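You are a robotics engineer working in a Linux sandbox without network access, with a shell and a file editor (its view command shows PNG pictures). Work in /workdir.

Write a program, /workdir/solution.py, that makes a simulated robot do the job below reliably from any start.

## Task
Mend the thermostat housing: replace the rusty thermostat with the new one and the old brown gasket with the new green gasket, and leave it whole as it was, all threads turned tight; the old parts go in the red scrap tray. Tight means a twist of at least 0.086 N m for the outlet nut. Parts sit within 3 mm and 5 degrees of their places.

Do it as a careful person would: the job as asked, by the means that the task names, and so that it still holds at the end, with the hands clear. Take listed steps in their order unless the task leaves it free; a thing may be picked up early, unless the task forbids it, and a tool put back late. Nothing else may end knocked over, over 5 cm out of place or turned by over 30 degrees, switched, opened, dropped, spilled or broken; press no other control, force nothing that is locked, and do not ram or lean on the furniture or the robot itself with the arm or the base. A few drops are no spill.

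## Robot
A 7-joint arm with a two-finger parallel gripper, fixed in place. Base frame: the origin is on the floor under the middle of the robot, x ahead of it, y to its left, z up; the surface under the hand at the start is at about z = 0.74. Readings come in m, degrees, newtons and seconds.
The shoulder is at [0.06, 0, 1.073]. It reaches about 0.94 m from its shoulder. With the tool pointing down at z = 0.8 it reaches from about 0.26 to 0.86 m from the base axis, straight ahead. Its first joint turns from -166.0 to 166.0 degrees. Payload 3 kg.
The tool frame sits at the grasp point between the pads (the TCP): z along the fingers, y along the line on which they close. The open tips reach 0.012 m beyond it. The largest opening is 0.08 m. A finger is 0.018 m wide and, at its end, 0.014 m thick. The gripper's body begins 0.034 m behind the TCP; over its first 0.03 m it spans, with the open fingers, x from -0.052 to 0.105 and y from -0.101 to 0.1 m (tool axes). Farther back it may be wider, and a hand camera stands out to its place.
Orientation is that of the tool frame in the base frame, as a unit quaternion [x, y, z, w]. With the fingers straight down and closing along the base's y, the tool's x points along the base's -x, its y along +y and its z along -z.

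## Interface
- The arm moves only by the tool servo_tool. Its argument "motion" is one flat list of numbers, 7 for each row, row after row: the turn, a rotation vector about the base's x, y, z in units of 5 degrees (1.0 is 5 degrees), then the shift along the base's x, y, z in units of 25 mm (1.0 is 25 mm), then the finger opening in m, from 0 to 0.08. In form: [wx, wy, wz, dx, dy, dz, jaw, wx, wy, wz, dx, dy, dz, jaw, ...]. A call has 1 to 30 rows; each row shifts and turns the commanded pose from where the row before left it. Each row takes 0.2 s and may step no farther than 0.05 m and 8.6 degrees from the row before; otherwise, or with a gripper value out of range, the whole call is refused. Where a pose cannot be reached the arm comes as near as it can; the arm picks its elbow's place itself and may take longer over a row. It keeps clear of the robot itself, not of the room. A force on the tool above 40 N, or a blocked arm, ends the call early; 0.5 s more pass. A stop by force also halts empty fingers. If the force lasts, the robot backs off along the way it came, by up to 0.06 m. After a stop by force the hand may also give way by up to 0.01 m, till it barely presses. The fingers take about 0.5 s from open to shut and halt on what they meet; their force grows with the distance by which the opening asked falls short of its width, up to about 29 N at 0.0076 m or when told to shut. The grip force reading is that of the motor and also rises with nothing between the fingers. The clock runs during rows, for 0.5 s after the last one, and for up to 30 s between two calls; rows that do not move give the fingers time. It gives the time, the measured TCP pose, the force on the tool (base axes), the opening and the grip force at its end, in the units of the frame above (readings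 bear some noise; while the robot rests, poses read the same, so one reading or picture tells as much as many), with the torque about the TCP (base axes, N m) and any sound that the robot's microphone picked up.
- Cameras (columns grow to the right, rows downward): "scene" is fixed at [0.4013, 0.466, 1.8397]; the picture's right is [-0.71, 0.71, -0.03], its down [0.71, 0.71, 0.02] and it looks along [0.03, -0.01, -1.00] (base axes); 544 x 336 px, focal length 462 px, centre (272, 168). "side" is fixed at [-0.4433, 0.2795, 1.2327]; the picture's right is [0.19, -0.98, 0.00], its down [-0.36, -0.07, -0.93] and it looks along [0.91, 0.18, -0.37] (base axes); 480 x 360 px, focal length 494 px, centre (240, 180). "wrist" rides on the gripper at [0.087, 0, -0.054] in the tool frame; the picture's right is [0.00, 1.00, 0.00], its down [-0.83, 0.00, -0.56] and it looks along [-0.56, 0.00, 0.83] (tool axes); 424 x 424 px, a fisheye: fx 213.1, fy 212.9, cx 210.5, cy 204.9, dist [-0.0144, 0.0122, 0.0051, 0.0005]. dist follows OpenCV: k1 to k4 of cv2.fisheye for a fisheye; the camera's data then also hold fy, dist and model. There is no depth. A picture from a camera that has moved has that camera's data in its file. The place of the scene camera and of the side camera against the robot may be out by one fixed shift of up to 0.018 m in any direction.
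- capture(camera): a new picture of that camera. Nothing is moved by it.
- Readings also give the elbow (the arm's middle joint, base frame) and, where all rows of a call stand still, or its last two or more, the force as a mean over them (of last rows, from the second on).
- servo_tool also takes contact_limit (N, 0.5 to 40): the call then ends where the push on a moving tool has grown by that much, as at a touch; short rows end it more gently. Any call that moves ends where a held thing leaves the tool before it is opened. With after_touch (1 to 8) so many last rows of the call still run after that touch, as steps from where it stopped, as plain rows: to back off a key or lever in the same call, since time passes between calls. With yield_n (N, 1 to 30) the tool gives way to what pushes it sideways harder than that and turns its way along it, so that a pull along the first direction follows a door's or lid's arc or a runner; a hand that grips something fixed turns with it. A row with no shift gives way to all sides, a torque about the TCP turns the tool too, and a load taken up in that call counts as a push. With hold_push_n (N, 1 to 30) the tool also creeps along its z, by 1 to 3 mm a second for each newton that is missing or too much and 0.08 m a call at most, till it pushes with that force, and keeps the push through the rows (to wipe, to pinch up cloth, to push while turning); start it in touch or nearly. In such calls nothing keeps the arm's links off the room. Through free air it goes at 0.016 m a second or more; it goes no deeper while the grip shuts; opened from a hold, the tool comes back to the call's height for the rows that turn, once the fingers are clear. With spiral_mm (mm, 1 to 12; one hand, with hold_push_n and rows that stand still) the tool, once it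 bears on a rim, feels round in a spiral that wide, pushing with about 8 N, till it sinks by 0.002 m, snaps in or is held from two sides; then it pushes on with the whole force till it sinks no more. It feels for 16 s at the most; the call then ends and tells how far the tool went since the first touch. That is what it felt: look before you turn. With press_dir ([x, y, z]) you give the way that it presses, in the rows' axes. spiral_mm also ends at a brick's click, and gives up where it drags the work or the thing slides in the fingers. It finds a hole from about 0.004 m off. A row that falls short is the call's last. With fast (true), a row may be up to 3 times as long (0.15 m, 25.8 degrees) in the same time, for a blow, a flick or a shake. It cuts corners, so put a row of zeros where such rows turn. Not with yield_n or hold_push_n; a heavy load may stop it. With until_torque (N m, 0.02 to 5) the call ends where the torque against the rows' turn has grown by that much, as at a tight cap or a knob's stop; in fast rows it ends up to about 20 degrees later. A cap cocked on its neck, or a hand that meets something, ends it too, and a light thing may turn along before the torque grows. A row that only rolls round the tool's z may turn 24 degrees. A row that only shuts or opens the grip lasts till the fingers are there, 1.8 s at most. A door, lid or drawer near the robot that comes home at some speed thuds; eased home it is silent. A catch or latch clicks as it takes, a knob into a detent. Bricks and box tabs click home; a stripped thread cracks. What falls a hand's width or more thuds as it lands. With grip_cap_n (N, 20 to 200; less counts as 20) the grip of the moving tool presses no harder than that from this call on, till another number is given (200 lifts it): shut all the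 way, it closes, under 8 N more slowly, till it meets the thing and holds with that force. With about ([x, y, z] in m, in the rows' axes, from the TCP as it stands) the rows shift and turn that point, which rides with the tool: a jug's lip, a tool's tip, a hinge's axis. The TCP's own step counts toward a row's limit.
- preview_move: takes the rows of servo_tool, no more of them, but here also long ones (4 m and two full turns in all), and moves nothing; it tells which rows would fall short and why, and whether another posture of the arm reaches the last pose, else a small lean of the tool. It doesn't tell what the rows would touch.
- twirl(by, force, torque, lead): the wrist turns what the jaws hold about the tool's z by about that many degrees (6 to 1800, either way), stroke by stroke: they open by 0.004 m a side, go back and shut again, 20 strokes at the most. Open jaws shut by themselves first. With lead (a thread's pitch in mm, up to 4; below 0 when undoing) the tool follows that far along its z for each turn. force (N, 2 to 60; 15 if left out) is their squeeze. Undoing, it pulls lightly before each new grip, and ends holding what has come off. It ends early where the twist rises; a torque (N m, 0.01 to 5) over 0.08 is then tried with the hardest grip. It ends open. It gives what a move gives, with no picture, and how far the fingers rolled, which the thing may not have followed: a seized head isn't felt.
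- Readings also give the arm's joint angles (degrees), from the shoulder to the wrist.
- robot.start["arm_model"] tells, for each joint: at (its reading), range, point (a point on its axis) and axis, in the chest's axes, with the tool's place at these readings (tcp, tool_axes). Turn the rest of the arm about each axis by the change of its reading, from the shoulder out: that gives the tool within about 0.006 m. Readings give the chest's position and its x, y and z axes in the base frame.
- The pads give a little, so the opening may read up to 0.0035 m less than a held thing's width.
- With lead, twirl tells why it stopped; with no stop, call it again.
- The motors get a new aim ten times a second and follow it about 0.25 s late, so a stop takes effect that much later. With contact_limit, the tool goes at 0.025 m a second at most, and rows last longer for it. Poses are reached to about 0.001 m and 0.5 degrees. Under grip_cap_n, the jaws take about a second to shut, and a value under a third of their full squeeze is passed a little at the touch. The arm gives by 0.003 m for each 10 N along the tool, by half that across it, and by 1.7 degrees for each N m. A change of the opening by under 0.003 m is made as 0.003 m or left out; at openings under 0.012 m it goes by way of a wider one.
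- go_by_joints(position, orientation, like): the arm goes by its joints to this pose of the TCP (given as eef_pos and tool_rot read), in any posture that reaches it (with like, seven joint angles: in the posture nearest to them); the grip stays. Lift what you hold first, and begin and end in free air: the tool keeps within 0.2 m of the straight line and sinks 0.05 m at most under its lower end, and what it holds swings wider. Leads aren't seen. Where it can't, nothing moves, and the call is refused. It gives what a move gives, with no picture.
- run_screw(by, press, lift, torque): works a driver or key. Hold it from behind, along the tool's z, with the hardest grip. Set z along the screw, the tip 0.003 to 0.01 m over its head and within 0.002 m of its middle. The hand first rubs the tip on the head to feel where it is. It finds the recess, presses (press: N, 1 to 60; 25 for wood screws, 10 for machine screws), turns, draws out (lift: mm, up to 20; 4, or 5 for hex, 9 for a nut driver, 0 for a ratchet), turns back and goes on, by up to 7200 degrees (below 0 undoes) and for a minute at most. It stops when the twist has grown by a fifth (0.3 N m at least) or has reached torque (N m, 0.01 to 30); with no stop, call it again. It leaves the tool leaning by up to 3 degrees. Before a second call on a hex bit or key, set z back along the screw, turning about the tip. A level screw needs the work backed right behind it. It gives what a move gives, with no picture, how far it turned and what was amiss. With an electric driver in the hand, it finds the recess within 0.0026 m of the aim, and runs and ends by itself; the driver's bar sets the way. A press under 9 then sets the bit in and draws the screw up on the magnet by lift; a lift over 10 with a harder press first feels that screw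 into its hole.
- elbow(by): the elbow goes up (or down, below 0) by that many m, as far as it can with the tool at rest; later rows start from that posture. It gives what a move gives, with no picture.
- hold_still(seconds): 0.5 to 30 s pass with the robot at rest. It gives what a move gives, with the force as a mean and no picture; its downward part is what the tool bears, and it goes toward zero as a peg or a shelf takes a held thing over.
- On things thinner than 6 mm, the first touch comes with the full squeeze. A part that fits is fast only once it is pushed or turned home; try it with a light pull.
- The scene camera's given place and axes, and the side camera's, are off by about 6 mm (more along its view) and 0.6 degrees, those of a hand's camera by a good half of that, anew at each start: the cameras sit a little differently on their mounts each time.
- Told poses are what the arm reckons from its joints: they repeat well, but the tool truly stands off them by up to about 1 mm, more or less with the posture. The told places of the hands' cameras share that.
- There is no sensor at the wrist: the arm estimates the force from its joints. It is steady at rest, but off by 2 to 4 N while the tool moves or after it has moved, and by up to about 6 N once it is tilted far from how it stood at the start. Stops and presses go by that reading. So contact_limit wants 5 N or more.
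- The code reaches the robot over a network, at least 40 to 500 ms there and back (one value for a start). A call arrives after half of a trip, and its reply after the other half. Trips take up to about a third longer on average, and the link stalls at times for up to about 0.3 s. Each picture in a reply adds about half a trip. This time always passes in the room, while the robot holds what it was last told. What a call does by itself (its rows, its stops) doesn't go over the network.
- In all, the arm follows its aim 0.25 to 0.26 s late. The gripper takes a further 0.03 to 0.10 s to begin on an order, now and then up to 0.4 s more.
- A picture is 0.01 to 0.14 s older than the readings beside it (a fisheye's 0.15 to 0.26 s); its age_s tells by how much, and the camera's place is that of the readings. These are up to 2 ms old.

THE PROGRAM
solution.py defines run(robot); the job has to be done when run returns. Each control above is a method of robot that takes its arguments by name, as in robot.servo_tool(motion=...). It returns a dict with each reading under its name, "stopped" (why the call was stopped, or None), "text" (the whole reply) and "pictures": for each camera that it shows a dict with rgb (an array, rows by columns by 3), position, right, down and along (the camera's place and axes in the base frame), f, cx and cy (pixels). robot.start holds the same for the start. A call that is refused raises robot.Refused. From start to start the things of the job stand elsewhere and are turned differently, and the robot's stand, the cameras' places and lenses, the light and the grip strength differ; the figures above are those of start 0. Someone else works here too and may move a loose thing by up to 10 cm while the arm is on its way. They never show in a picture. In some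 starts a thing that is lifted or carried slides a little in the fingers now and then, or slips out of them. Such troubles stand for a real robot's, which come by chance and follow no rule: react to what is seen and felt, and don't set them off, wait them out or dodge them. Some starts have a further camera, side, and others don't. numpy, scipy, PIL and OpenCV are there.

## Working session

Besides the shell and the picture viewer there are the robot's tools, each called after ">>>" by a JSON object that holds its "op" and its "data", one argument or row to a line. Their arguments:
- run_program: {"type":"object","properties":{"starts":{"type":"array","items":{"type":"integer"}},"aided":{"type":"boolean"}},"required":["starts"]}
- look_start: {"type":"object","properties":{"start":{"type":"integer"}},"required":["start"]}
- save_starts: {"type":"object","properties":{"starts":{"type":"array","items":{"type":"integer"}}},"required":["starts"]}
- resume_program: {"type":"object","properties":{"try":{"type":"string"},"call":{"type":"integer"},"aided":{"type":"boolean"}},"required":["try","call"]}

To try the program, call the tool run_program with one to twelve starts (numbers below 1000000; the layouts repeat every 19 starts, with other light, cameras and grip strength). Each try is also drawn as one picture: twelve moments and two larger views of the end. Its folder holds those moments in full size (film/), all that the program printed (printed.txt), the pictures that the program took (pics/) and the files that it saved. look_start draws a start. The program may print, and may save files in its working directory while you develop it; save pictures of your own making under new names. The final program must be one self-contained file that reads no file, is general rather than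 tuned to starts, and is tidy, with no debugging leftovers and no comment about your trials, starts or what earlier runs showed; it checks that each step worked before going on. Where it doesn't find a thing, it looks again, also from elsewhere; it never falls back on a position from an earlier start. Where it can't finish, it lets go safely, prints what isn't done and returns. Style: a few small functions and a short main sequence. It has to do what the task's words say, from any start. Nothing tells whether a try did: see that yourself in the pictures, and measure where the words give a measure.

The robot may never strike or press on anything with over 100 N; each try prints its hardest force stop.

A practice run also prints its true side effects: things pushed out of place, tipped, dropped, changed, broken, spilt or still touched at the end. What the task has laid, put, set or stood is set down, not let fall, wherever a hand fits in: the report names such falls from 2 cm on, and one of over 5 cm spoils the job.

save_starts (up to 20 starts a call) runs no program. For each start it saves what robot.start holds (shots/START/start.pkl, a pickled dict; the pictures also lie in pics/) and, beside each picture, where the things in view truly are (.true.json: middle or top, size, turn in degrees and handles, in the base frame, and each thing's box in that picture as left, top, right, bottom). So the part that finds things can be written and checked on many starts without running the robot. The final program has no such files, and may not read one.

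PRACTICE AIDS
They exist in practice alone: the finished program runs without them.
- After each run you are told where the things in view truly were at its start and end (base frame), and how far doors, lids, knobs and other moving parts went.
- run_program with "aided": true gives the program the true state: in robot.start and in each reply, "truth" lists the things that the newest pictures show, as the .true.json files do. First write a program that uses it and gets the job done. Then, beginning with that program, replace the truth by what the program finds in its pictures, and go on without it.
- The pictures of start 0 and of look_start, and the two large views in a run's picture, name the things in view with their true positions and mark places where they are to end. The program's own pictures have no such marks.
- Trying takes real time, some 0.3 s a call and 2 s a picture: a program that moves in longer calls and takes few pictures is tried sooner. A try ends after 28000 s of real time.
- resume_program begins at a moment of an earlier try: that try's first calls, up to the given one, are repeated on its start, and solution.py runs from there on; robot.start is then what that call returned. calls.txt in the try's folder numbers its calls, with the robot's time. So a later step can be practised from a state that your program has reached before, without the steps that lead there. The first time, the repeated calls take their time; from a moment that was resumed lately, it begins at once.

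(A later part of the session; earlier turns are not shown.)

```bash
cd /workdir && wc -l src/*.py && cat src/a_geom.py src/b_vision.py
```

```text
  126 src/a_geom.py
  259 src/b_vision.py
  133 src/c_shapes.py
  163 src/d_arm.py
  364 src/e_bench.py
  577 src/f_job.py
 1622 total
import contextlib
import itertools

import cv2
import numpy as np
from scipy import ndimage
from scipy.spatial import ConvexHull, cKDTree
from scipy.spatial.transform import Rotation as Rot

MM = 0.001
UP = np.array([0.0, 0.0, 1.0])


# ---------------------------------------------------------------- geometry

def frame(xyz=(0, 0, 0), yaw=0.0, pitch=0.0, spin=0.0):
    """A pose (4 x 4): turned by yaw about z, by pitch about the new y and by spin about the new z."""
    pose = np.eye(4)
    pose[:3, :3] = Rot.from_euler('ZYZ', [yaw, pitch, spin], degrees=True).as_matrix()
    pose[:3, 3] = xyz
    return pose


def nudged(pose, by):
    """The pose shifted by by[:3] and turned about its own origin by by[3:] (degrees), in outer axes."""
    out = pose.copy()
    out[:3, :3] = cv2.Rodrigues(np.radians(by[3:6]))[0] @ pose[:3, :3]
    out[:3, 3] += by[:3]
    return out


def moved(pose, shift):
    out = pose.copy()
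    out[:3, 3] += shift
    return out


def raised(pose, height):
    return moved(pose, height * UP)


def inverse(pose):
    out = np.eye(4)
    out[:3, :3], out[:3, 3] = pose[:3, :3].T, -pose[:3, 3] @ pose[:3, :3]
    return out


def apply(pose, points):
    return np.asarray(points) @ pose[:3, :3].T + pose[:3, 3]


def unit(vectors):
    return vectors / np.maximum(np.linalg.norm(vectors, axis=-1, keepdims=True), 1e-12)


def bearing(vector):
    return np.degrees(np.arctan2(vector[1], vector[0]))


def heading(degrees):
    return np.array([np.cos(np.radians(degrees)), np.sin(np.radians(degrees)), 0.0])


def wrap(angle, period=360.0):
    return (angle + period / 2) % period - period / 2


def tilt(pose):
    return np.degrees(np.arccos(np.clip(pose[2, 2], -1, 1)))


def apart(one, other):
    """The distance between the origins of two poses."""
    return np.linalg.norm(one[:3, 3] - other[:3, 3])


def lathe(*profile, at=(0, 0), sides=32):
    """Points on circles, each given as (radius, height) in mm."""
    turn = np.arange(sides) * 2 * np.pi / sides
    return MM * np.vstack([np.c_[at[0] + r * np.cos(turn), at[1] + r * np.sin(turn), np.full(sides, z)]
                           for r, z in profile])


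def box(xs, ys, zs):
    return MM * np.array([(x, y, z) for x in xs for y in ys for z in zs], float)


class Solid:
    """A convex body, given by points that span it."""

    def __init__(self, *points):
        self.points = np.vstack(points)
        flat = np.linalg.matrix_rank(self.points - self.points[0], tol=1e-7) < 3
        self.planes = None if flat else np.unique(ConvexHull(self.points).equations.round(6), axis=0)
        self.middle = (self.points.min(axis=0) + self.points.max(axis=0)) / 2
        self.radius = np.linalg.norm(self.points - self.middle, axis=1).max()

    def distance(self, points):
        """How far outside the body each point lies (a lower bound near its corners)."""
        return (points @ self.planes[:, :3].T + self.planes[:, 3]).max(axis=1)

    def entry(self, eye, points):
        """Where the ray from the eye through each point enters the body, as a share of the way to that point."""
        if self.planes is None:
            return np.full(len(points), np.inf)
        start = self.planes[:, :3] @ eye + self.planes[:, 3] + 0.05 * MM
        slope = (points - eye) @ self.planes[:, :3].T
        where = -start / np.where(np.abs(slope) < 1e-12, 1e-12, slope)
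        enter = np.where(slope < 0, where, 0).max(axis=1)
        return np.where(enter < np.where(slope >= 0, where, np.inf).min(axis=1), enter, np.inf)

    def rim(self, eye, spacing):
        """Points round the body's outline as seen from the eye, and the way it runs at each."""
        look = unit(self.middle - eye)
        across = unit(np.cross(look, np.eye(3)[np.abs(look).argmin()]))
        rays = self.points - eye
        flat = np.c_[rays @ across, rays @ np.cross(look, across)] / np.maximum(rays @ look, 1e-4)[:, None]
        corners = self.points[cv2.convexHull(flat.astype(np.float32), returnPoints=False)[:, 0]]
        sides = np.roll(corners, -1, axis=0) - corners
        sights = unit(corners - eye)
        ends = np.r_[0, np.cumsum(np.linalg.norm(np.roll(sights, -1, axis=0) - sights, axis=1))]
        count = max(int(ends[-1] / spacing), 8)
        marks = (np.arange(count) + 0.5) * ends[-1] / count
        side = np.searchsorted(ends, marks) - 1
        points = corners[side] + sides[side] * ((marks - ends[side]) / np.diff(ends)[side])[:, None]
        return points, unit(sides[side])


# ---------------------------------------------------------------- pictures

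class View:
    """A picture with its camera. Colours are held as shares of the table's colour."""

    def __init__(self, picture, mount=np.zeros(6), hand=None, gap=0.0):
        rgb = picture['rgb'].astype(np.float32)
        self.colour = rgb / table_colour(rgb)
        self.told = np.eye(4)
        self.told[:3, :3] = Rot.from_matrix(np.c_[picture['right'], picture['down'], picture['along']]).as_matrix()
        self.told[:3, 3] = picture['position']
        self.focal = np.array([picture['f'], picture.get('fy', picture['f'])])
        self.centre = np.array([picture['cx'], picture['cy']])
        self.dist = np.array(picture['dist'], float) if picture.get('model') == 'fisheye' else None
        self.pose = self.mounted(mount)
        self.hand, self.gap = hand, gap
        self.fingers = [] if hand is None else fingers(hand, gap, FINGER_SHADOW)
        red, green, blue = np.moveaxis(cv2.GaussianBlur(self.colour, (0, 0), 1.0), 2, 0)
        light = (red + green + blue) / 3 + 0.01
        self.tones = light, (blue - red) / light, (green - red) / light
        grid = np.dstack(np.meshgrid(np.arange(light.shape[1]), np.arange(light.shape[0])))
        self.open = self.shows(grid) & ~self.covered(self.fingers)

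    def mounted(self, mount):
        return self.told @ nudged(np.eye(4), mount)

    def pixels(self, points):
        """Where points given in the camera's frame show in the picture."""
        if self.dist is None:
            return self.centre + self.focal * points[:, :2] / np.maximum(points[:, 2:], 1e-6)
        radius = np.maximum(np.hypot(points[:, 0], points[:, 1]), 1e-12)
        angle = np.minimum(np.arctan2(radius, points[:, 2]), 1.6)
        bent = angle * np.polyval([*self.dist[::-1], 1.0], angle ** 2)
        return self.centre + self.focal * points[:, :2] * (bent / radius)[:, None]

    def project(self, points):
        return self.pixels(apply(inverse(self.pose), points))

    def on_level(self, pixel, height):
        """The point at that height which shows at this pixel."""
        flat = (np.asarray(pixel, float) - self.centre) / self.focal
        if self.dist is not None:
            flat = cv2.fisheye.undistortPoints(flat[None, None], np.eye(3), self.dist)[0, 0]
        ray = self.pose[:3, :3] @ [*flat, 1.0]
        return self.pose[:3, 3] + ray * (height - self.pose[2, 3]) / min(ray[2], -1e-3)

    def shows(self, pixels):
        """Whether pixels lie in the picture, inside the lens's circle and clear of the hand's body."""
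        inside = ((pixels > 3) & (pixels < np.array(self.colour.shape[1::-1]) - 4)).all(axis=-1)
        if self.dist is None:
            return inside
        across, down = np.moveaxis(pixels - self.centre, -1, 0)
        return inside & (np.hypot(across, down) < 218) & (down < 146 - across ** 2 / 900)

    def blocked(self, points, screens):
        """For each point, the share of the way from the camera at which one of the placed solids is first met."""
        first = np.full(len(points), np.inf)
        for body, pose in screens:
            local = inverse(pose)
            first = np.minimum(first, body.entry(apply(local, self.pose[:3, 3]), apply(local, points)))
        return first

    def covered(self, screens):
        """The pixels that show these placed solids, and a narrow border round them."""
        mask = np.zeros(self.colour.shape[:2], np.uint8)
        for body, pose in screens:
            rim, _ = body.rim(apply(inverse(pose), self.pose[:3, 3]), 0.02)
            cv2.fillPoly(mask, [np.rint(self.project(apply(pose, rim))).astype(np.int32)], 1)
        return cv2.dilate(mask, np.ones((5, 5))) > 0

    def sample(self, pixels):
        spots = pixels.reshape(-1, 2).T[::-1]
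        layers = [ndimage.map_coordinates(self.colour[..., i], spots, order=1, mode='nearest') for i in range(3)]
        return np.stack(layers, axis=-1).reshape(*pixels.shape[:-1], 3)

    def mask(self, test):
        """The pixels whose brightness, blueness and greenness (both against red) pass the test."""
        return test(*self.tones) & self.open


def table_colour(rgb):
    """The colour of the lit table, whose tint is the commonest among the bright and faintly warm ones."""
    pixels = cv2.blur(rgb, (5, 5))[::3, ::3].reshape(-1, 3) + 1
    tint = np.log(pixels[:, [0, 2]] / pixels[:, 1:2])
    near = (pixels.sum(axis=1) > 180) & (np.abs(tint[:, 0]) < 0.2) & (np.abs(tint[:, 1] + 0.22) < 0.25)
    if near.sum() < 100:
        return np.percentile(pixels, 75, axis=0)
    for _ in range(3):
        off = np.linalg.norm(tint - np.median(tint[near], axis=0), axis=1)
        near &= off <= np.percentile(off[near], 70)
    return np.percentile(pixels[near], 70, axis=0)


class Outline:
    """Solids whose common outline shows as a step in `shade`, a mix of red, green and blue that is higher inside.

    Solids without a shade show no useful edge; they only hide others.
    """

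    def __init__(self, shade, *solids):
        self.shade, self.solids = shade, solids


def edge_points(view, shape, to_camera, screens):
    """Points on a shape's outlines: in its frame, in the picture, their outward normals and shades.

    Only those that show are given; the last value counts the hidden ones too.
    """
    eye = inverse(to_camera)[:3, 3]
    found = []
    for outline in shape:
        if outline.shade is None:
            continue
        for solid in outline.solids:
            rim, way = solid.rim(eye, 2.5 / view.focal[0])
            keep = np.ones(len(rim), bool)
            for other in shape:
                for body in other.solids:
                    if body is not solid:
                        keep &= body.entry(eye, rim) > (9 if other is outline else 0.99)
            found.append(np.c_[rim, way, np.tile(outline.shade, (len(rim), 1))][keep])
    points, ways, shades = np.hsplit(np.vstack(found), 3)
    seen = apply(to_camera, points)
    pixels = view.pixels(seen)
    way = unit(view.pixels(apply(to_camera, points + 1e-5 * ways)) - pixels)
    shown = view.shows(pixels) & (view.blocked(apply(view.pose, seen), screens) > 0.97)
    return points[shown], pixels[shown], np.c_[way[:, 1], -way[:, 0]][shown], shades[shown], len(shown)


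def find_edges(view, pixels, normals, shades, reach):
    """How far outward of each pixel the step in shade lies, and how far that finding can be trusted (0 to 1)."""
    offsets = np.arange(-reach - 3, reach + 3.1, 0.5)
    line = (view.sample(pixels[:, None] + offsets[:, None] * normals[:, None]) * shades[:, None]).sum(axis=2)
    slope = -7 * ndimage.gaussian_filter1d(line, 1.6, axis=1, order=1)[:, 5:-5]
    offsets = offsets[5:-5]
    peak = np.zeros(slope.shape, bool)
    peak[:, 1:-1] = (slope[:, 1:-1] >= slope[:, :-2]) & (slope[:, 1:-1] > slope[:, 2:])
    most = np.where(peak, slope * np.exp(-0.5 * (offsets / reach) ** 2), -9).argmax(axis=1).clip(1, len(offsets) - 2)
    rows = np.arange(len(most))
    left, top, right = slope[rows, most - 1], slope[rows, most], slope[rows, most + 1]
    fine = (0.25 * (left - right) / np.minimum(left - 2 * top + right, -1e-9)).clip(-0.25, 0.25)
    return offsets[most] + fine, np.where(peak[rows, most], (top - 0.08) / 0.2, 0).clip(0, 1)


def fit_edges(sights, spread, reaches=(8, 5, 3, 2, 2)):
    """Find the numbers that lay shapes on their edges in pictures.

    A sight is (view, shape, function from the numbers to the shape's pose in the camera, screens).
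    `spread` tells how far from zero each number is likely to be. Returns the numbers and the match:
    the share of the visible outline that lies on an edge.
    """
    spread = np.asarray(spread, float)
    free = np.flatnonzero(spread)
    numbers = np.zeros(len(spread))
    for reach in reaches:
        marks, trust, whole = [], [], 0
        for view, shape, place, screens in sights:
            points, pixels, normals, shades, count = edge_points(view, shape, place(numbers), screens)
            offset, sure = find_edges(view, pixels, normals, shades, reach)
            marks.append((view, place, points, pixels + offset[:, None] * normals, normals))
            trust.extend(sure)
            whole += count

        def misses(trial):
            return np.concatenate([((view.pixels(apply(place(trial), points)) - edges) * normals).sum(axis=1)
                                   for view, place, points, edges, normals in marks])

        miss = misses(numbers)
        slopes = 1e3 * np.stack([misses(numbers + 1e-3 * np.diag(spread)[i]) - miss for i in free], axis=1)
        step = np.zeros(len(free))
        for width in np.geomspace(reach, max(reach / 4, 0.8), 5):
            weight = trust / (1 + ((miss + slopes @ step) / width) ** 2) ** 2 / max(reach / 2, 1) ** 2
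            step = -np.linalg.solve(slopes.T @ (slopes * weight[:, None]) + np.eye(len(free)),
                                    slopes.T @ (weight * miss) + numbers[free] / spread[free])
        numbers[free] += step * spread[free]
    return numbers, (trust * np.exp(-0.5 * (miss + slopes @ step) ** 2)).sum() / max(len(miss) + 3, 0.6 * whole)


def track(shape, pose, views, spread, screens=(), reaches=(8, 5, 3, 2, 2), axes=None):
    """Move a pose onto the shape's edges in the views, by about `spread` (mm along and degrees about the axes).

    Returns the match and the new pose.
    """
    axes = frame(pose[:3, 3]) if axes is None else axes
    local = inverse(axes) @ pose
    sights = [(view, shape, lambda by, seen=inverse(view.pose) @ axes: seen @ nudged(np.eye(4), by) @ local,
               [*view.fingers, *screens]) for view in views]
    by, match = fit_edges(sights, np.multiply(spread, [MM, MM, MM, 1, 1, 1]), reaches)
    return match, axes @ nudged(np.eye(4), by) @ local


def best(matches):
    return max(matches, key=lambda entry: entry[0])


def colour_share(thing, pose, view):
    """How much of what the view would show of the thing in that pose has the thing's colour."""
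    area = view.covered([(solid, pose) for solid in thing.bulk]) & view.open
    return (view.mask(thing.colour) & area).sum() / (area.sum() + 20)


def blobs(thing, view, level, screens):
    """The middles of patches that could be the thing by colour and size: clear of known things, whole, or dark only."""
    mask = cv2.morphologyEx(view.mask(thing.colour).astype(np.uint8), cv2.MORPH_CLOSE, np.ones((3, 3)))
    found = []
    for pixels in (mask * ~view.covered(screens), mask, mask * (view.tones[0] < 0.25)):
        _, _, stats, middles = cv2.connectedComponentsWithStats(pixels)
        for (_, _, width, height, area), middle in zip(stats[1:], middles[1:]):
            size = thing.radius * view.focal[0] / np.linalg.norm(view.on_level(middle, level) - view.pose[:3, 3])
            fits = area > max(0.12 * size ** 2, 5) and 0.5 * size < max(width, height) < 5 * size
            if fits and all(np.linalg.norm(middle - other) > 0.3 * size for other in found):
                found.append(middle)
    return found


def guesses(thing, view, pixel, level, yaw=0.0):
    """For each way in which the thing can lie on that level, the pose near the pixel that suits the picture best."""
    centre = view.on_level(pixel, level + thing.middle[2])
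    size = thing.radius * view.focal[0] / np.linalg.norm(centre - view.pose[:3, 3])
    blur = max(0.05 * size, 1.0)
    smooth = cv2.GaussianBlur(view.colour, (0, 0), blur)
    slopes = -3 * blur * np.stack([np.gradient(smooth, axis=1), np.gradient(smooth, axis=0)], axis=-1)
    steps = np.arange(-0.6 * size, 0.6 * size, 1.3 * blur)
    shifts = np.dstack(np.meshgrid(steps, steps)).reshape(-1, 2)
    for poses in thing.lies:
        top = (0.0, None)
        for turned in poses:
            pose = frame(yaw=yaw) @ turned
            height = level + apply(pose, thing.middle)[2]
            pose[:3, 3] += view.on_level(pixel, height) - apply(pose, thing.middle)
            _, pixels, normals, shades, _ = edge_points(view, thing.shape, inverse(view.pose) @ pose, view.fingers)
            some = slice(None, None, len(pixels) // 60 + 1)
            spots = np.rint(pixels[some, None] + shifts).astype(int).clip(0, np.array(smooth.shape[1::-1]) - 1)
            steps_up = np.einsum('psca,pc,pa->ps', slopes[spots[..., 1], spots[..., 0]], shades[some], normals[some])
            score = steps_up.clip(0, 0.5).sum(axis=0) / (len(spots) + 5)
            if score.max() > top[0]:
                pose[:3, 3] += view.on_level(pixel + shifts[score.argmax()], height) - apply(pose, thing.middle)
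                top = (score.max(), pose)
        if top[0] > 0.1:
            yield top[1]


def askew(points, signs, views, masks, centre, reach):
    """Poses within reach of the centre, turned any way, that lay points on the views' masks (sign 1) or beside them."""
    random = np.random.default_rng(0)
    depths = [ndimage.distance_transform_edt(~mask) - ndimage.distance_transform_edt(mask) for mask in masks]
    turns, spots = Rot.random(8000, random), centre + random.uniform(-1, 1, (8000, 3)) * reach
    for scale in np.geomspace(1, 0.04, 40):
        turns = Rot.concatenate([turns, Rot.from_rotvec(random.normal(0, 0.4 * scale, spots.shape)) * turns])
        spots = np.vstack([spots, spots + random.normal(0, 0.02 * scale, spots.shape)])
        laid = (points @ turns.inv().as_matrix() + spots[:, None]).reshape(-1, 3)
        misses = [ndimage.map_coordinates(depth, view.project(laid).T[::-1], order=0, cval=99) for view, depth in zip(views, depths)]
        costs = (np.reshape(misses, (len(views), 2, -1, len(points))) * signs).clip(0, 3 + 20 * scale).sum(axis=(0, 3))
        keep = costs.argmin(axis=0) * costs.shape[1] + np.arange(costs.shape[1])
        keep = keep[costs.min(axis=0).argsort()[:int(0.87 * len(keep))]]
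        turns, spots = turns[keep], spots[keep]
    return [nudged(np.eye(4), np.r_[spot, turn]) for spot, turn in zip(spots, turns.as_rotvec(degrees=True))]
```

```bash
cd /workdir && cat src/c_shapes.py src/d_arm.py
```

```text
# ---------------------------------------------------------------- the things
# Sizes are in mm. A thing's frame has its origin in the middle of its underside and z up when it stands as it
# should. On the housing x points away from the gasket's tab and y along the line through the studs.

DARK, BROWN, GREY = np.array([-0.7, -0.7, -0.7]), np.array([-2.6, 1.2, -0.6]), np.array([-4.5, -0.3, 3.7])
GREEN, BLUE, RED = np.array([-2.5, 2.5, 0.0]), np.array([-2.0, 0.0, 2.0]), np.array([2.0, -2.0, 0.0])
STUD_Y, STUD_TOP, FLANGE_TOP = 52, 94, 70
LEANS = 20  # degrees of tilt up to which a thing counts as standing


class Thing:
    """What a thing looks like, the room it takes, and the ways it can lie, each as (pitch, spins, yaws).

    It looks the same when turned by `period`, and counts as found where its outline matches better than `sure`.
    """

    def __init__(self, name, shape, colour, ways, bulk=None, period=180, sure=0.55):
        self.name, self.shape, self.colour, self.period, self.sure = name, shape, colour, period, sure
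        self.bulk = bulk or [solid for outline in shape for solid in outline.solids if solid.planes is not None]
        self.points = np.vstack([solid.points for solid in self.bulk])
        self.middle = (self.points.min(axis=0) + self.points.max(axis=0)) / 2
        self.radius = np.abs(self.points - self.middle).max()
        self.lies = [[self.resting(frame(yaw=yaw, pitch=pitch, spin=spin), 0.0) for yaw in yaws for spin in spins]
                     for pitch, spins, yaws in ways]

    def foot(self, pose):
        """The height of the thing's lowest point."""
        return apply(pose, self.points)[:, 2].min()

    def resting(self, pose, level):
        return raised(pose, level - self.foot(pose))


def flange(low, high):
    return Solid(lathe((36, low), (36, high)), *[lathe((12, low), (12, high), at=(0, y)) for y in (STUD_Y, -STUD_Y)])


def pipe(radius, length, height, yaw):
    return Solid(apply(frame((0, 0, height * MM), yaw, 90), lathe((radius, 0), (radius, length), sides=12)))


def gasket(name, shade, colour):
    holes = [lathe((24.6, 2))] + [lathe((4.6, 2), at=(0, y)) for y in (STUD_Y, -STUD_Y)]
    sheet = Outline(shade, flange(1, 2.6), Solid(box((-57, -30), (-8.7, 8.7), (1, 2.6))),
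                    Solid(box((-57, -54.3), (-8.7, 8.7), (0, 17.5))))
    return Thing(name, [sheet, *[Outline(-shade, Solid(hole)) for hole in holes]], colour,
                 [(0, [0], range(0, 360, 8)), (-170.5, [0], range(0, 360, 8))], period=360, sure=0.45)


def stencil(thing):
    """Points in the plane of a gasket's sheet, with signs: 1 for those on it and -1 for those just beside it."""
    grid = box(range(-52, 46, 7), range(-70, 71, 7), [1.8])
    out = np.maximum(np.min([solid.distance(grid) for solid in thing.bulk], axis=0), 0.0246 - np.hypot(*grid[:, :2].T))
    keep = (out < 0) | (out > 0.003) & (out < 0.012)
    return grid[keep], -np.sign(out[keep])


def thermostat(name, new):
    ring = Solid(lathe((25.8, 26.8), (26.8, 27.8), (26.8, 29.7), (25.8, 30.7)))
    cage = Solid(lathe((6, 0), (13, 4), (17, 26), sides=12))
    valve = Solid(lathe((17.3, 30.8), (16, 34.4)))
    bridge = [Solid(box((s * 22, s * 20.5), (-6, 6), [31]), box((s * 9.5, s * 8), (-6, 6), [51])) for s in (1, -1)]
    bridge.append(Solid(box((-9.5, 9.5), (-6, 6), (49.5, 51))))
    if new:
        return Thing(name, [Outline(DARK, ring), Outline(-BLUE, valve), Outline(0.8 * BLUE, *bridge), Outline(None, cage)],
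                     lambda light, blue, green: ((light < 0.45) | (blue < -0.3) | (blue > 0.05)) & (blue < 0.4) & (np.abs(green) < 0.45),
                     [(0, [0], range(0, 180, 12)), (61, [0, 60, 120], range(0, 360, 15)), (132, [0, 90], range(0, 360, 15))], sure=0.45)
    return Thing(name, [Outline(BROWN, ring), Outline(None, cage, Solid(lathe((14, 31), (6, 50), sides=12)))], is_brown,
                 [(0, [0], [0]), (61, [0], range(0, 360, 15)), (132, [90], range(0, 360, 15))], [ring, cage, *bridge])


def nut(name):
    body = Outline(DARK, Solid(lathe((8.3, 0), (8.3, 1.6), sides=24)), Solid(lathe((7.4, 0), (7.4, 11.8), sides=6)))
    return Thing(name, [body], lambda light, blue, green: (light < 0.24) & (np.abs(blue) < 0.6),
                 [(0, [0], range(0, 60, 12)), (100, [30], range(0, 360, 15)), (180, [0], range(0, 60, 12))], period=60)


def is_brown(light, blue, green):
    return (light < 0.48) & (green > -0.7) & (blue + green < -0.2)


def is_green(light, blue, green):
    return (green > 0.4) & (green > blue)


def is_table(light, blue, green):
    return (light > 0.4) & (blue < 0.04) & (blue > -0.17) & (np.abs(green + 0.04) < 0.09)


PLATE = Solid(box((-59.2, 59.2), (-84, 84), (0, 6.9)))
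BOLTS = [Solid(lathe((8, 6.9), (8, 7.7), (6, 12.5), at=(x, y), sides=20)) for x in (46.9, -46.9) for y in (71.8, -71.8)]
CASTING = [flange(7, 14), Solid(lathe((31, 14), (31, 60), sides=16)), flange(60, FLANGE_TOP), pipe(16, 80, 38, 0),
           pipe(7, 58, 36, -135), pipe(8, 62, 36, 135),
           *[Solid(lathe((4, FLANGE_TOP), (4, STUD_TOP), at=(0, y), sides=12)) for y in (STUD_Y, -STUD_Y)]]
HOUSING = Thing('housing', [Outline(BLUE, PLATE), *[Outline(-BLUE, bolt) for bolt in BOLTS], Outline(None, *CASTING)],
                lambda light, blue, green: (blue > 0.55) & (blue > green + 0.3), [(0, [0], range(0, 180, 8))])
OUTLET = Thing('water outlet',
               [Outline(GREY, flange(0, 10.2), Solid(lathe((26.3, 10), (26.3, 24), (17, 34.4))),
                        Solid(lathe((17, 34), (17, 70))), Solid(lathe((17, 64.3), (18.5, 70), (17, 74)))),
                Outline(DARK, Solid(lathe((13.2, 74.1))))],
               lambda light, blue, green: (light < 0.85) & (light > 0.25) & (blue > 0.05) & (blue < 0.4) & (np.abs(green) < 0.15),
               [(0, [0], range(0, 180, 8)), (106, [-25, 0, 25], range(0, 360, 10))], sure=0.42)
GASKETS = OLD_GASKET, NEW_GASKET = gasket('old gasket', BROWN, is_brown), gasket('new gasket', GREEN, is_green)
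OLD_THERMOSTAT, NEW_THERMOSTAT = thermostat('rusty thermostat', False), thermostat('new thermostat', True)
NUTS = {1: nut('left nut'), -1: nut('right nut')}
TRAY = Thing('scrap tray', [Outline(RED, Solid(*[lathe((9.5, 0), (11.7, 28.3), at=(x, y), sides=16) for x in (68, -68) for y in (98, -98)]))],
             lambda light, blue, green: (green < -0.9) & (blue < -0.9), [(0, [0], range(0, 180, 8))],
             [Solid(box((-80, 80), (-110, 110), (0, 4)))]
             + [Solid(box((s * 74, s * 80), (-110, 110), (0, 30))) for s in (1, -1)]
             + [Solid(box((-80, 80), (s * 104, s * 110), (0, 30))) for s in (1, -1)])
REST = Thing('thermostat rest', [Outline(-BLUE, Solid(box((-35, 35), (-35, 35), (0, 32)))), Outline(DARK, Solid(lathe((20, 32.1))))],
             lambda light, blue, green: (blue < -0.3) & (green > -0.45), [(0, [0], range(0, 90, 8))])
LEAFLET = Thing('leaflet', [Outline(None, Solid(box((0, 193), (-210, 210), [0]), box([135], (-210, 210), [265])))], None, [])

SEATS = {OLD_THERMOSTAT: frame((0, 0, 0.040), 90), NEW_THERMOSTAT: frame((0, 0, 0.040), 90),
         OLD_GASKET: frame((0, 0, 0.070)), NEW_GASKET: frame((0, 0, 0.070)), OUTLET: frame((0, 0, 0.073)),
         **{part: frame((0, side * STUD_Y * MM, 0.083)) for side, part in NUTS.items()}}
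LOOK_ALIKES = {NEW_THERMOSTAT: [frame(yaw=spin) for spin in range(0, 180, 20)],
               **dict.fromkeys(GASKETS, [frame(yaw=180), *[frame((0, 0, 3.6 * MM), yaw, 180) for yaw in (0, 180)]])}
ASSEMBLY = Thing('housing', [*HOUSING.shape, Outline(None, *[Solid(apply(SEATS[OUTLET], body.points)) for body in OUTLET.bulk])],
                 HOUSING.colour, [(0, [0], range(0, 360, 8))], [PLATE])

# The hand in the tool's frame; a finger's y counts from the face of its pad.
PAD = [Outline(DARK, Solid(box((-10, 10), (0.1, 8.7), (-4.5, 8.3))))]
FINGER = [Solid(box((-9, 9), (0, 14), (-7, 12))), Solid(box((-10, 10), (7, 15), [-5]), box((-10, 10), (17, 28), (-24, -35)))]
FINGER_SHADOW = [Solid(box((-11, 11), (-1, 15), (-6, 10))), FINGER[1]]
HAND = [Solid(box((-18, 18), (-101, 101), [-34]), box((-32, 32), (-104, 104), (-50, -110))),
        Solid(box((-53, -20), (-35, 35), (-44, -100))),
        Solid(box([105], (-23, 23), [-41]), box([69], (-23, 23), [-65]), box((83, 120), (-23, 23), [-85]), box([119], (-23, 23), [-61])),
        Solid(box((20, 90), (-20, 20), (-72, -110))),
        Solid(lathe((55, -110), (65, -280), sides=12))]


# ---------------------------------------------------------------- the arm

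BEND, BEND_BACK = 9, -28  # the wrist's least bend in degrees: as a rule, and where nothing else will do


class Mishap(Exception):
    """A step went wrong in a way that another try may mend."""


class FellShort(Mishap):
    def __init__(self):
        super().__init__('the arm fell short of its goal')


class Stuck(Exception):
    """The job cannot be finished."""


def hand_at(xyz, yaw, pitch=0.0):
    """The tool's pose with the fingers down. At yaw 0 they close along y; pitch lifts the camera's side."""
    return frame(xyz, yaw, 180 + pitch)


def fingers(hand, gap, solids):
    return [(solid, hand @ frame(yaw=yaw) @ frame((0, gap / 2, 0))) for yaw in (0, 180) for solid in solids]


class Arm:
    """Moves the tool to poses, and keeps track of the commanded pose and of the grip."""

    def __init__(self, robot):
        self.robot, self.read = robot, robot.start
        self.shoulder = np.add(robot.start['chest position'], robot.start['arm_model']['point'][1])
        self.aim, self.jaw, self.held_width = self.pose, 0.08, 0.0

    @property
    def pose(self):
        pose = frame(self.read['eef_pos'])
        pose[:3, :3] = Rot.from_quat(self.read['tool_rot']).as_matrix()
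        return pose

    @property
    def gap(self):
        return self.read['finger_gap']

    def twist(self, hand):
        """The hand's yaw against the line from the shoulder, counted the way the last joint turns."""
        return wrap(bearing(hand[:3, 1]) - 90 - bearing(hand[:3, 3] - self.shoulder) - 30) + 30

    def posture(self, hand):
        """For a pose of the hand: the distance from shoulder to wrist, and the wrist's bend in degrees."""
        flange = hand[:3, 3] - 0.207 * hand[:3, 2] - self.shoulder
        along = flange @ hand[:3, 2]
        across = np.sqrt(flange @ flange - along ** 2) - 0.088
        stretch = np.hypot(across, along)
        forearm = np.arccos(min((0.0476 + stretch ** 2) / (0.7856 * stretch), 1))
        return stretch, np.degrees(np.arctan2(across, along) - forearm) - 12.1

    def strain(self, hand, least_bend=BEND):
        """The cost of a pose: small unless the arm nears its full stretch, a straight wrist or the end of its twist."""
        (stretch, bend), twist = self.posture(hand), self.twist(hand)
        if not (0.22 < stretch < 0.707 and bend > least_bend and -112 < twist < 192 and np.hypot(*hand[:2, 3]) > 0.3):
            return np.inf
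        return 0.008 * max(22 - bend, 0) + 5 * max(stretch - 0.69, 0) + 2e-4 * abs(twist - 30)

    def between(self, start, goal, step, turn):
        """Poses from start to goal, about a step and a turn apart, kept within reach and off the robot's body."""
        yaws = [self.twist(hand) + bearing(hand[:3, 3] - self.shoulder) for hand in (start, goal)]
        first, last = [Rot.from_matrix((frame(yaw=-yaw) @ hand)[:3, :3]) for yaw, hand in zip(yaws, (start, goal))]
        lean = (last * first.inv()).as_rotvec(degrees=True)
        count = max(apart(start, goal) / step, np.linalg.norm(lean + (yaws[1] - yaws[0]) * UP) / turn, 0.5)
        nearest = min(0.42, np.hypot(*start[:2, 3]), np.hypot(*goal[:2, 3]))
        poses = [start]
        for share in np.linspace(0, 1, int(np.ceil(count)) + 1)[1:]:
            pose = frame(start[:3, 3] + share * (goal - start)[:3, 3], yaws[0] + share * (yaws[1] - yaws[0]))
            pose[:3, :3] = pose[:3, :3] @ (Rot.from_rotvec(share * lean, degrees=True) * first).as_matrix()
            outward = max(nearest - np.hypot(*pose[:2, 3]), 0) - 1.2 * max(self.posture(pose)[0] - 0.709, 0)
            poses.append(moved(pose, outward * heading(bearing(pose[:3, 3]))))
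        return poses

    def row(self, start, goal, share=1.0):
        turn = Rot.from_matrix(goal[:3, :3] @ start[:3, :3].T).as_rotvec(degrees=True)
        return [*(share * turn / 5), *(share * (goal - start)[:3, 3] / 0.025), self.jaw]

    def rows(self, goal=None, jaw=None, step=0.03, turn=7.5):
        """The rows that lead on from the commanded pose to the goal."""
        self.jaw = self.jaw if jaw is None else jaw
        poses = self.between(self.aim, self.aim if goal is None else goal, step, turn)
        self.aim = poses[-1]
        return [self.row(start, end) for start, end in zip(poses, poses[1:])]

    def run(self, rows, **options):
        """Run rows. Returns whether they ended at a touch; any other stop, or a lost part, is a mishap."""
        for first in range(0, len(rows), 30):
            motion = [float(number) for row in rows[first:first + 30] for number in row]
            self.read = self.robot.servo_tool(motion=motion, **options)
            short = 'out of reach' in self.read['text']
            if short or self.read['stopped']:
                self.aim = self.pose
                break
        self.check_grip()
        if self.read['stopped'] and 'contact_limit' not in options:
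            raise Mishap(self.read['stopped'])
        if short:
            raise FellShort
        return bool(self.read['stopped'])

    def check_grip(self):
        if self.gap < self.held_width / 2:
            self.held_width = 0.0
            raise Mishap('the part slipped out of the fingers')

    def move(self, goal=None, jaw=None, **pace):
        self.run(self.rows(goal, jaw, **pace))

    def touch(self, goal, step=0.0015):
        """Go slowly toward the goal. Returns whether something was met on the way."""
        return self.run(self.rows(goal, step=step), contact_limit=6)

    def correction(self):
        """A row that takes up most of the gap between the measured and the wanted pose."""
        if apart(self.pose, self.aim) > 0.015:
            self.aim = self.pose
            raise FellShort
        return [self.row(self.pose, self.aim, 0.8)]

    def settle(self):
        """Bring the free hand exactly to the wanted pose."""
        for _ in range(4):
            error = np.array(self.row(self.pose, self.aim))
            if np.abs(error[:3]).max() * 5 < 0.25 and np.abs(error[3:6]).max() * 0.025 < 0.3 * MM:
                break
            self.run(self.correction())

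    def unwind(self, height):
        """If the elbow or the wrist has turned over, rise to that height and go by the joints into the usual posture."""
        joints, out = self.read['joint angles'], bearing(self.pose[:3, 3] - self.shoulder)
        if abs(joints[2]) < 85 and abs(joints[4]) < 110 and joints[5] > 0:
            return
        for _ in range(20):
            with contextlib.suppress(FellShort):
                self.move(raised(self.aim, height - self.aim[2, 3]), step=0.02)
            if self.pose[2, 3] > height - 0.03:
                hand = hand_at(0.5 * heading(out) + height * UP, out)
                self.read = self.robot.go_by_joints(position=hand[:3, 3].tolist(), like=[out, -15, 0, 135, 0, 55, 0],
                                                    orientation=Rot.from_matrix(hand[:3, :3]).as_quat().tolist())
                self.aim = self.pose
                return self.check_grip()

    def release(self, opening):
        self.held_width = 0.0
        self.move(jaw=opening)

    def wait(self, seconds):
        self.read = self.robot.hold_still(seconds=seconds)
        self.check_grip()

    def picture(self):
        """A picture from the hand, taken once the arm has come to rest."""
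        self.wait(0.5)
        return self.robot.capture(camera='wrist')['pictures']['wrist']
```

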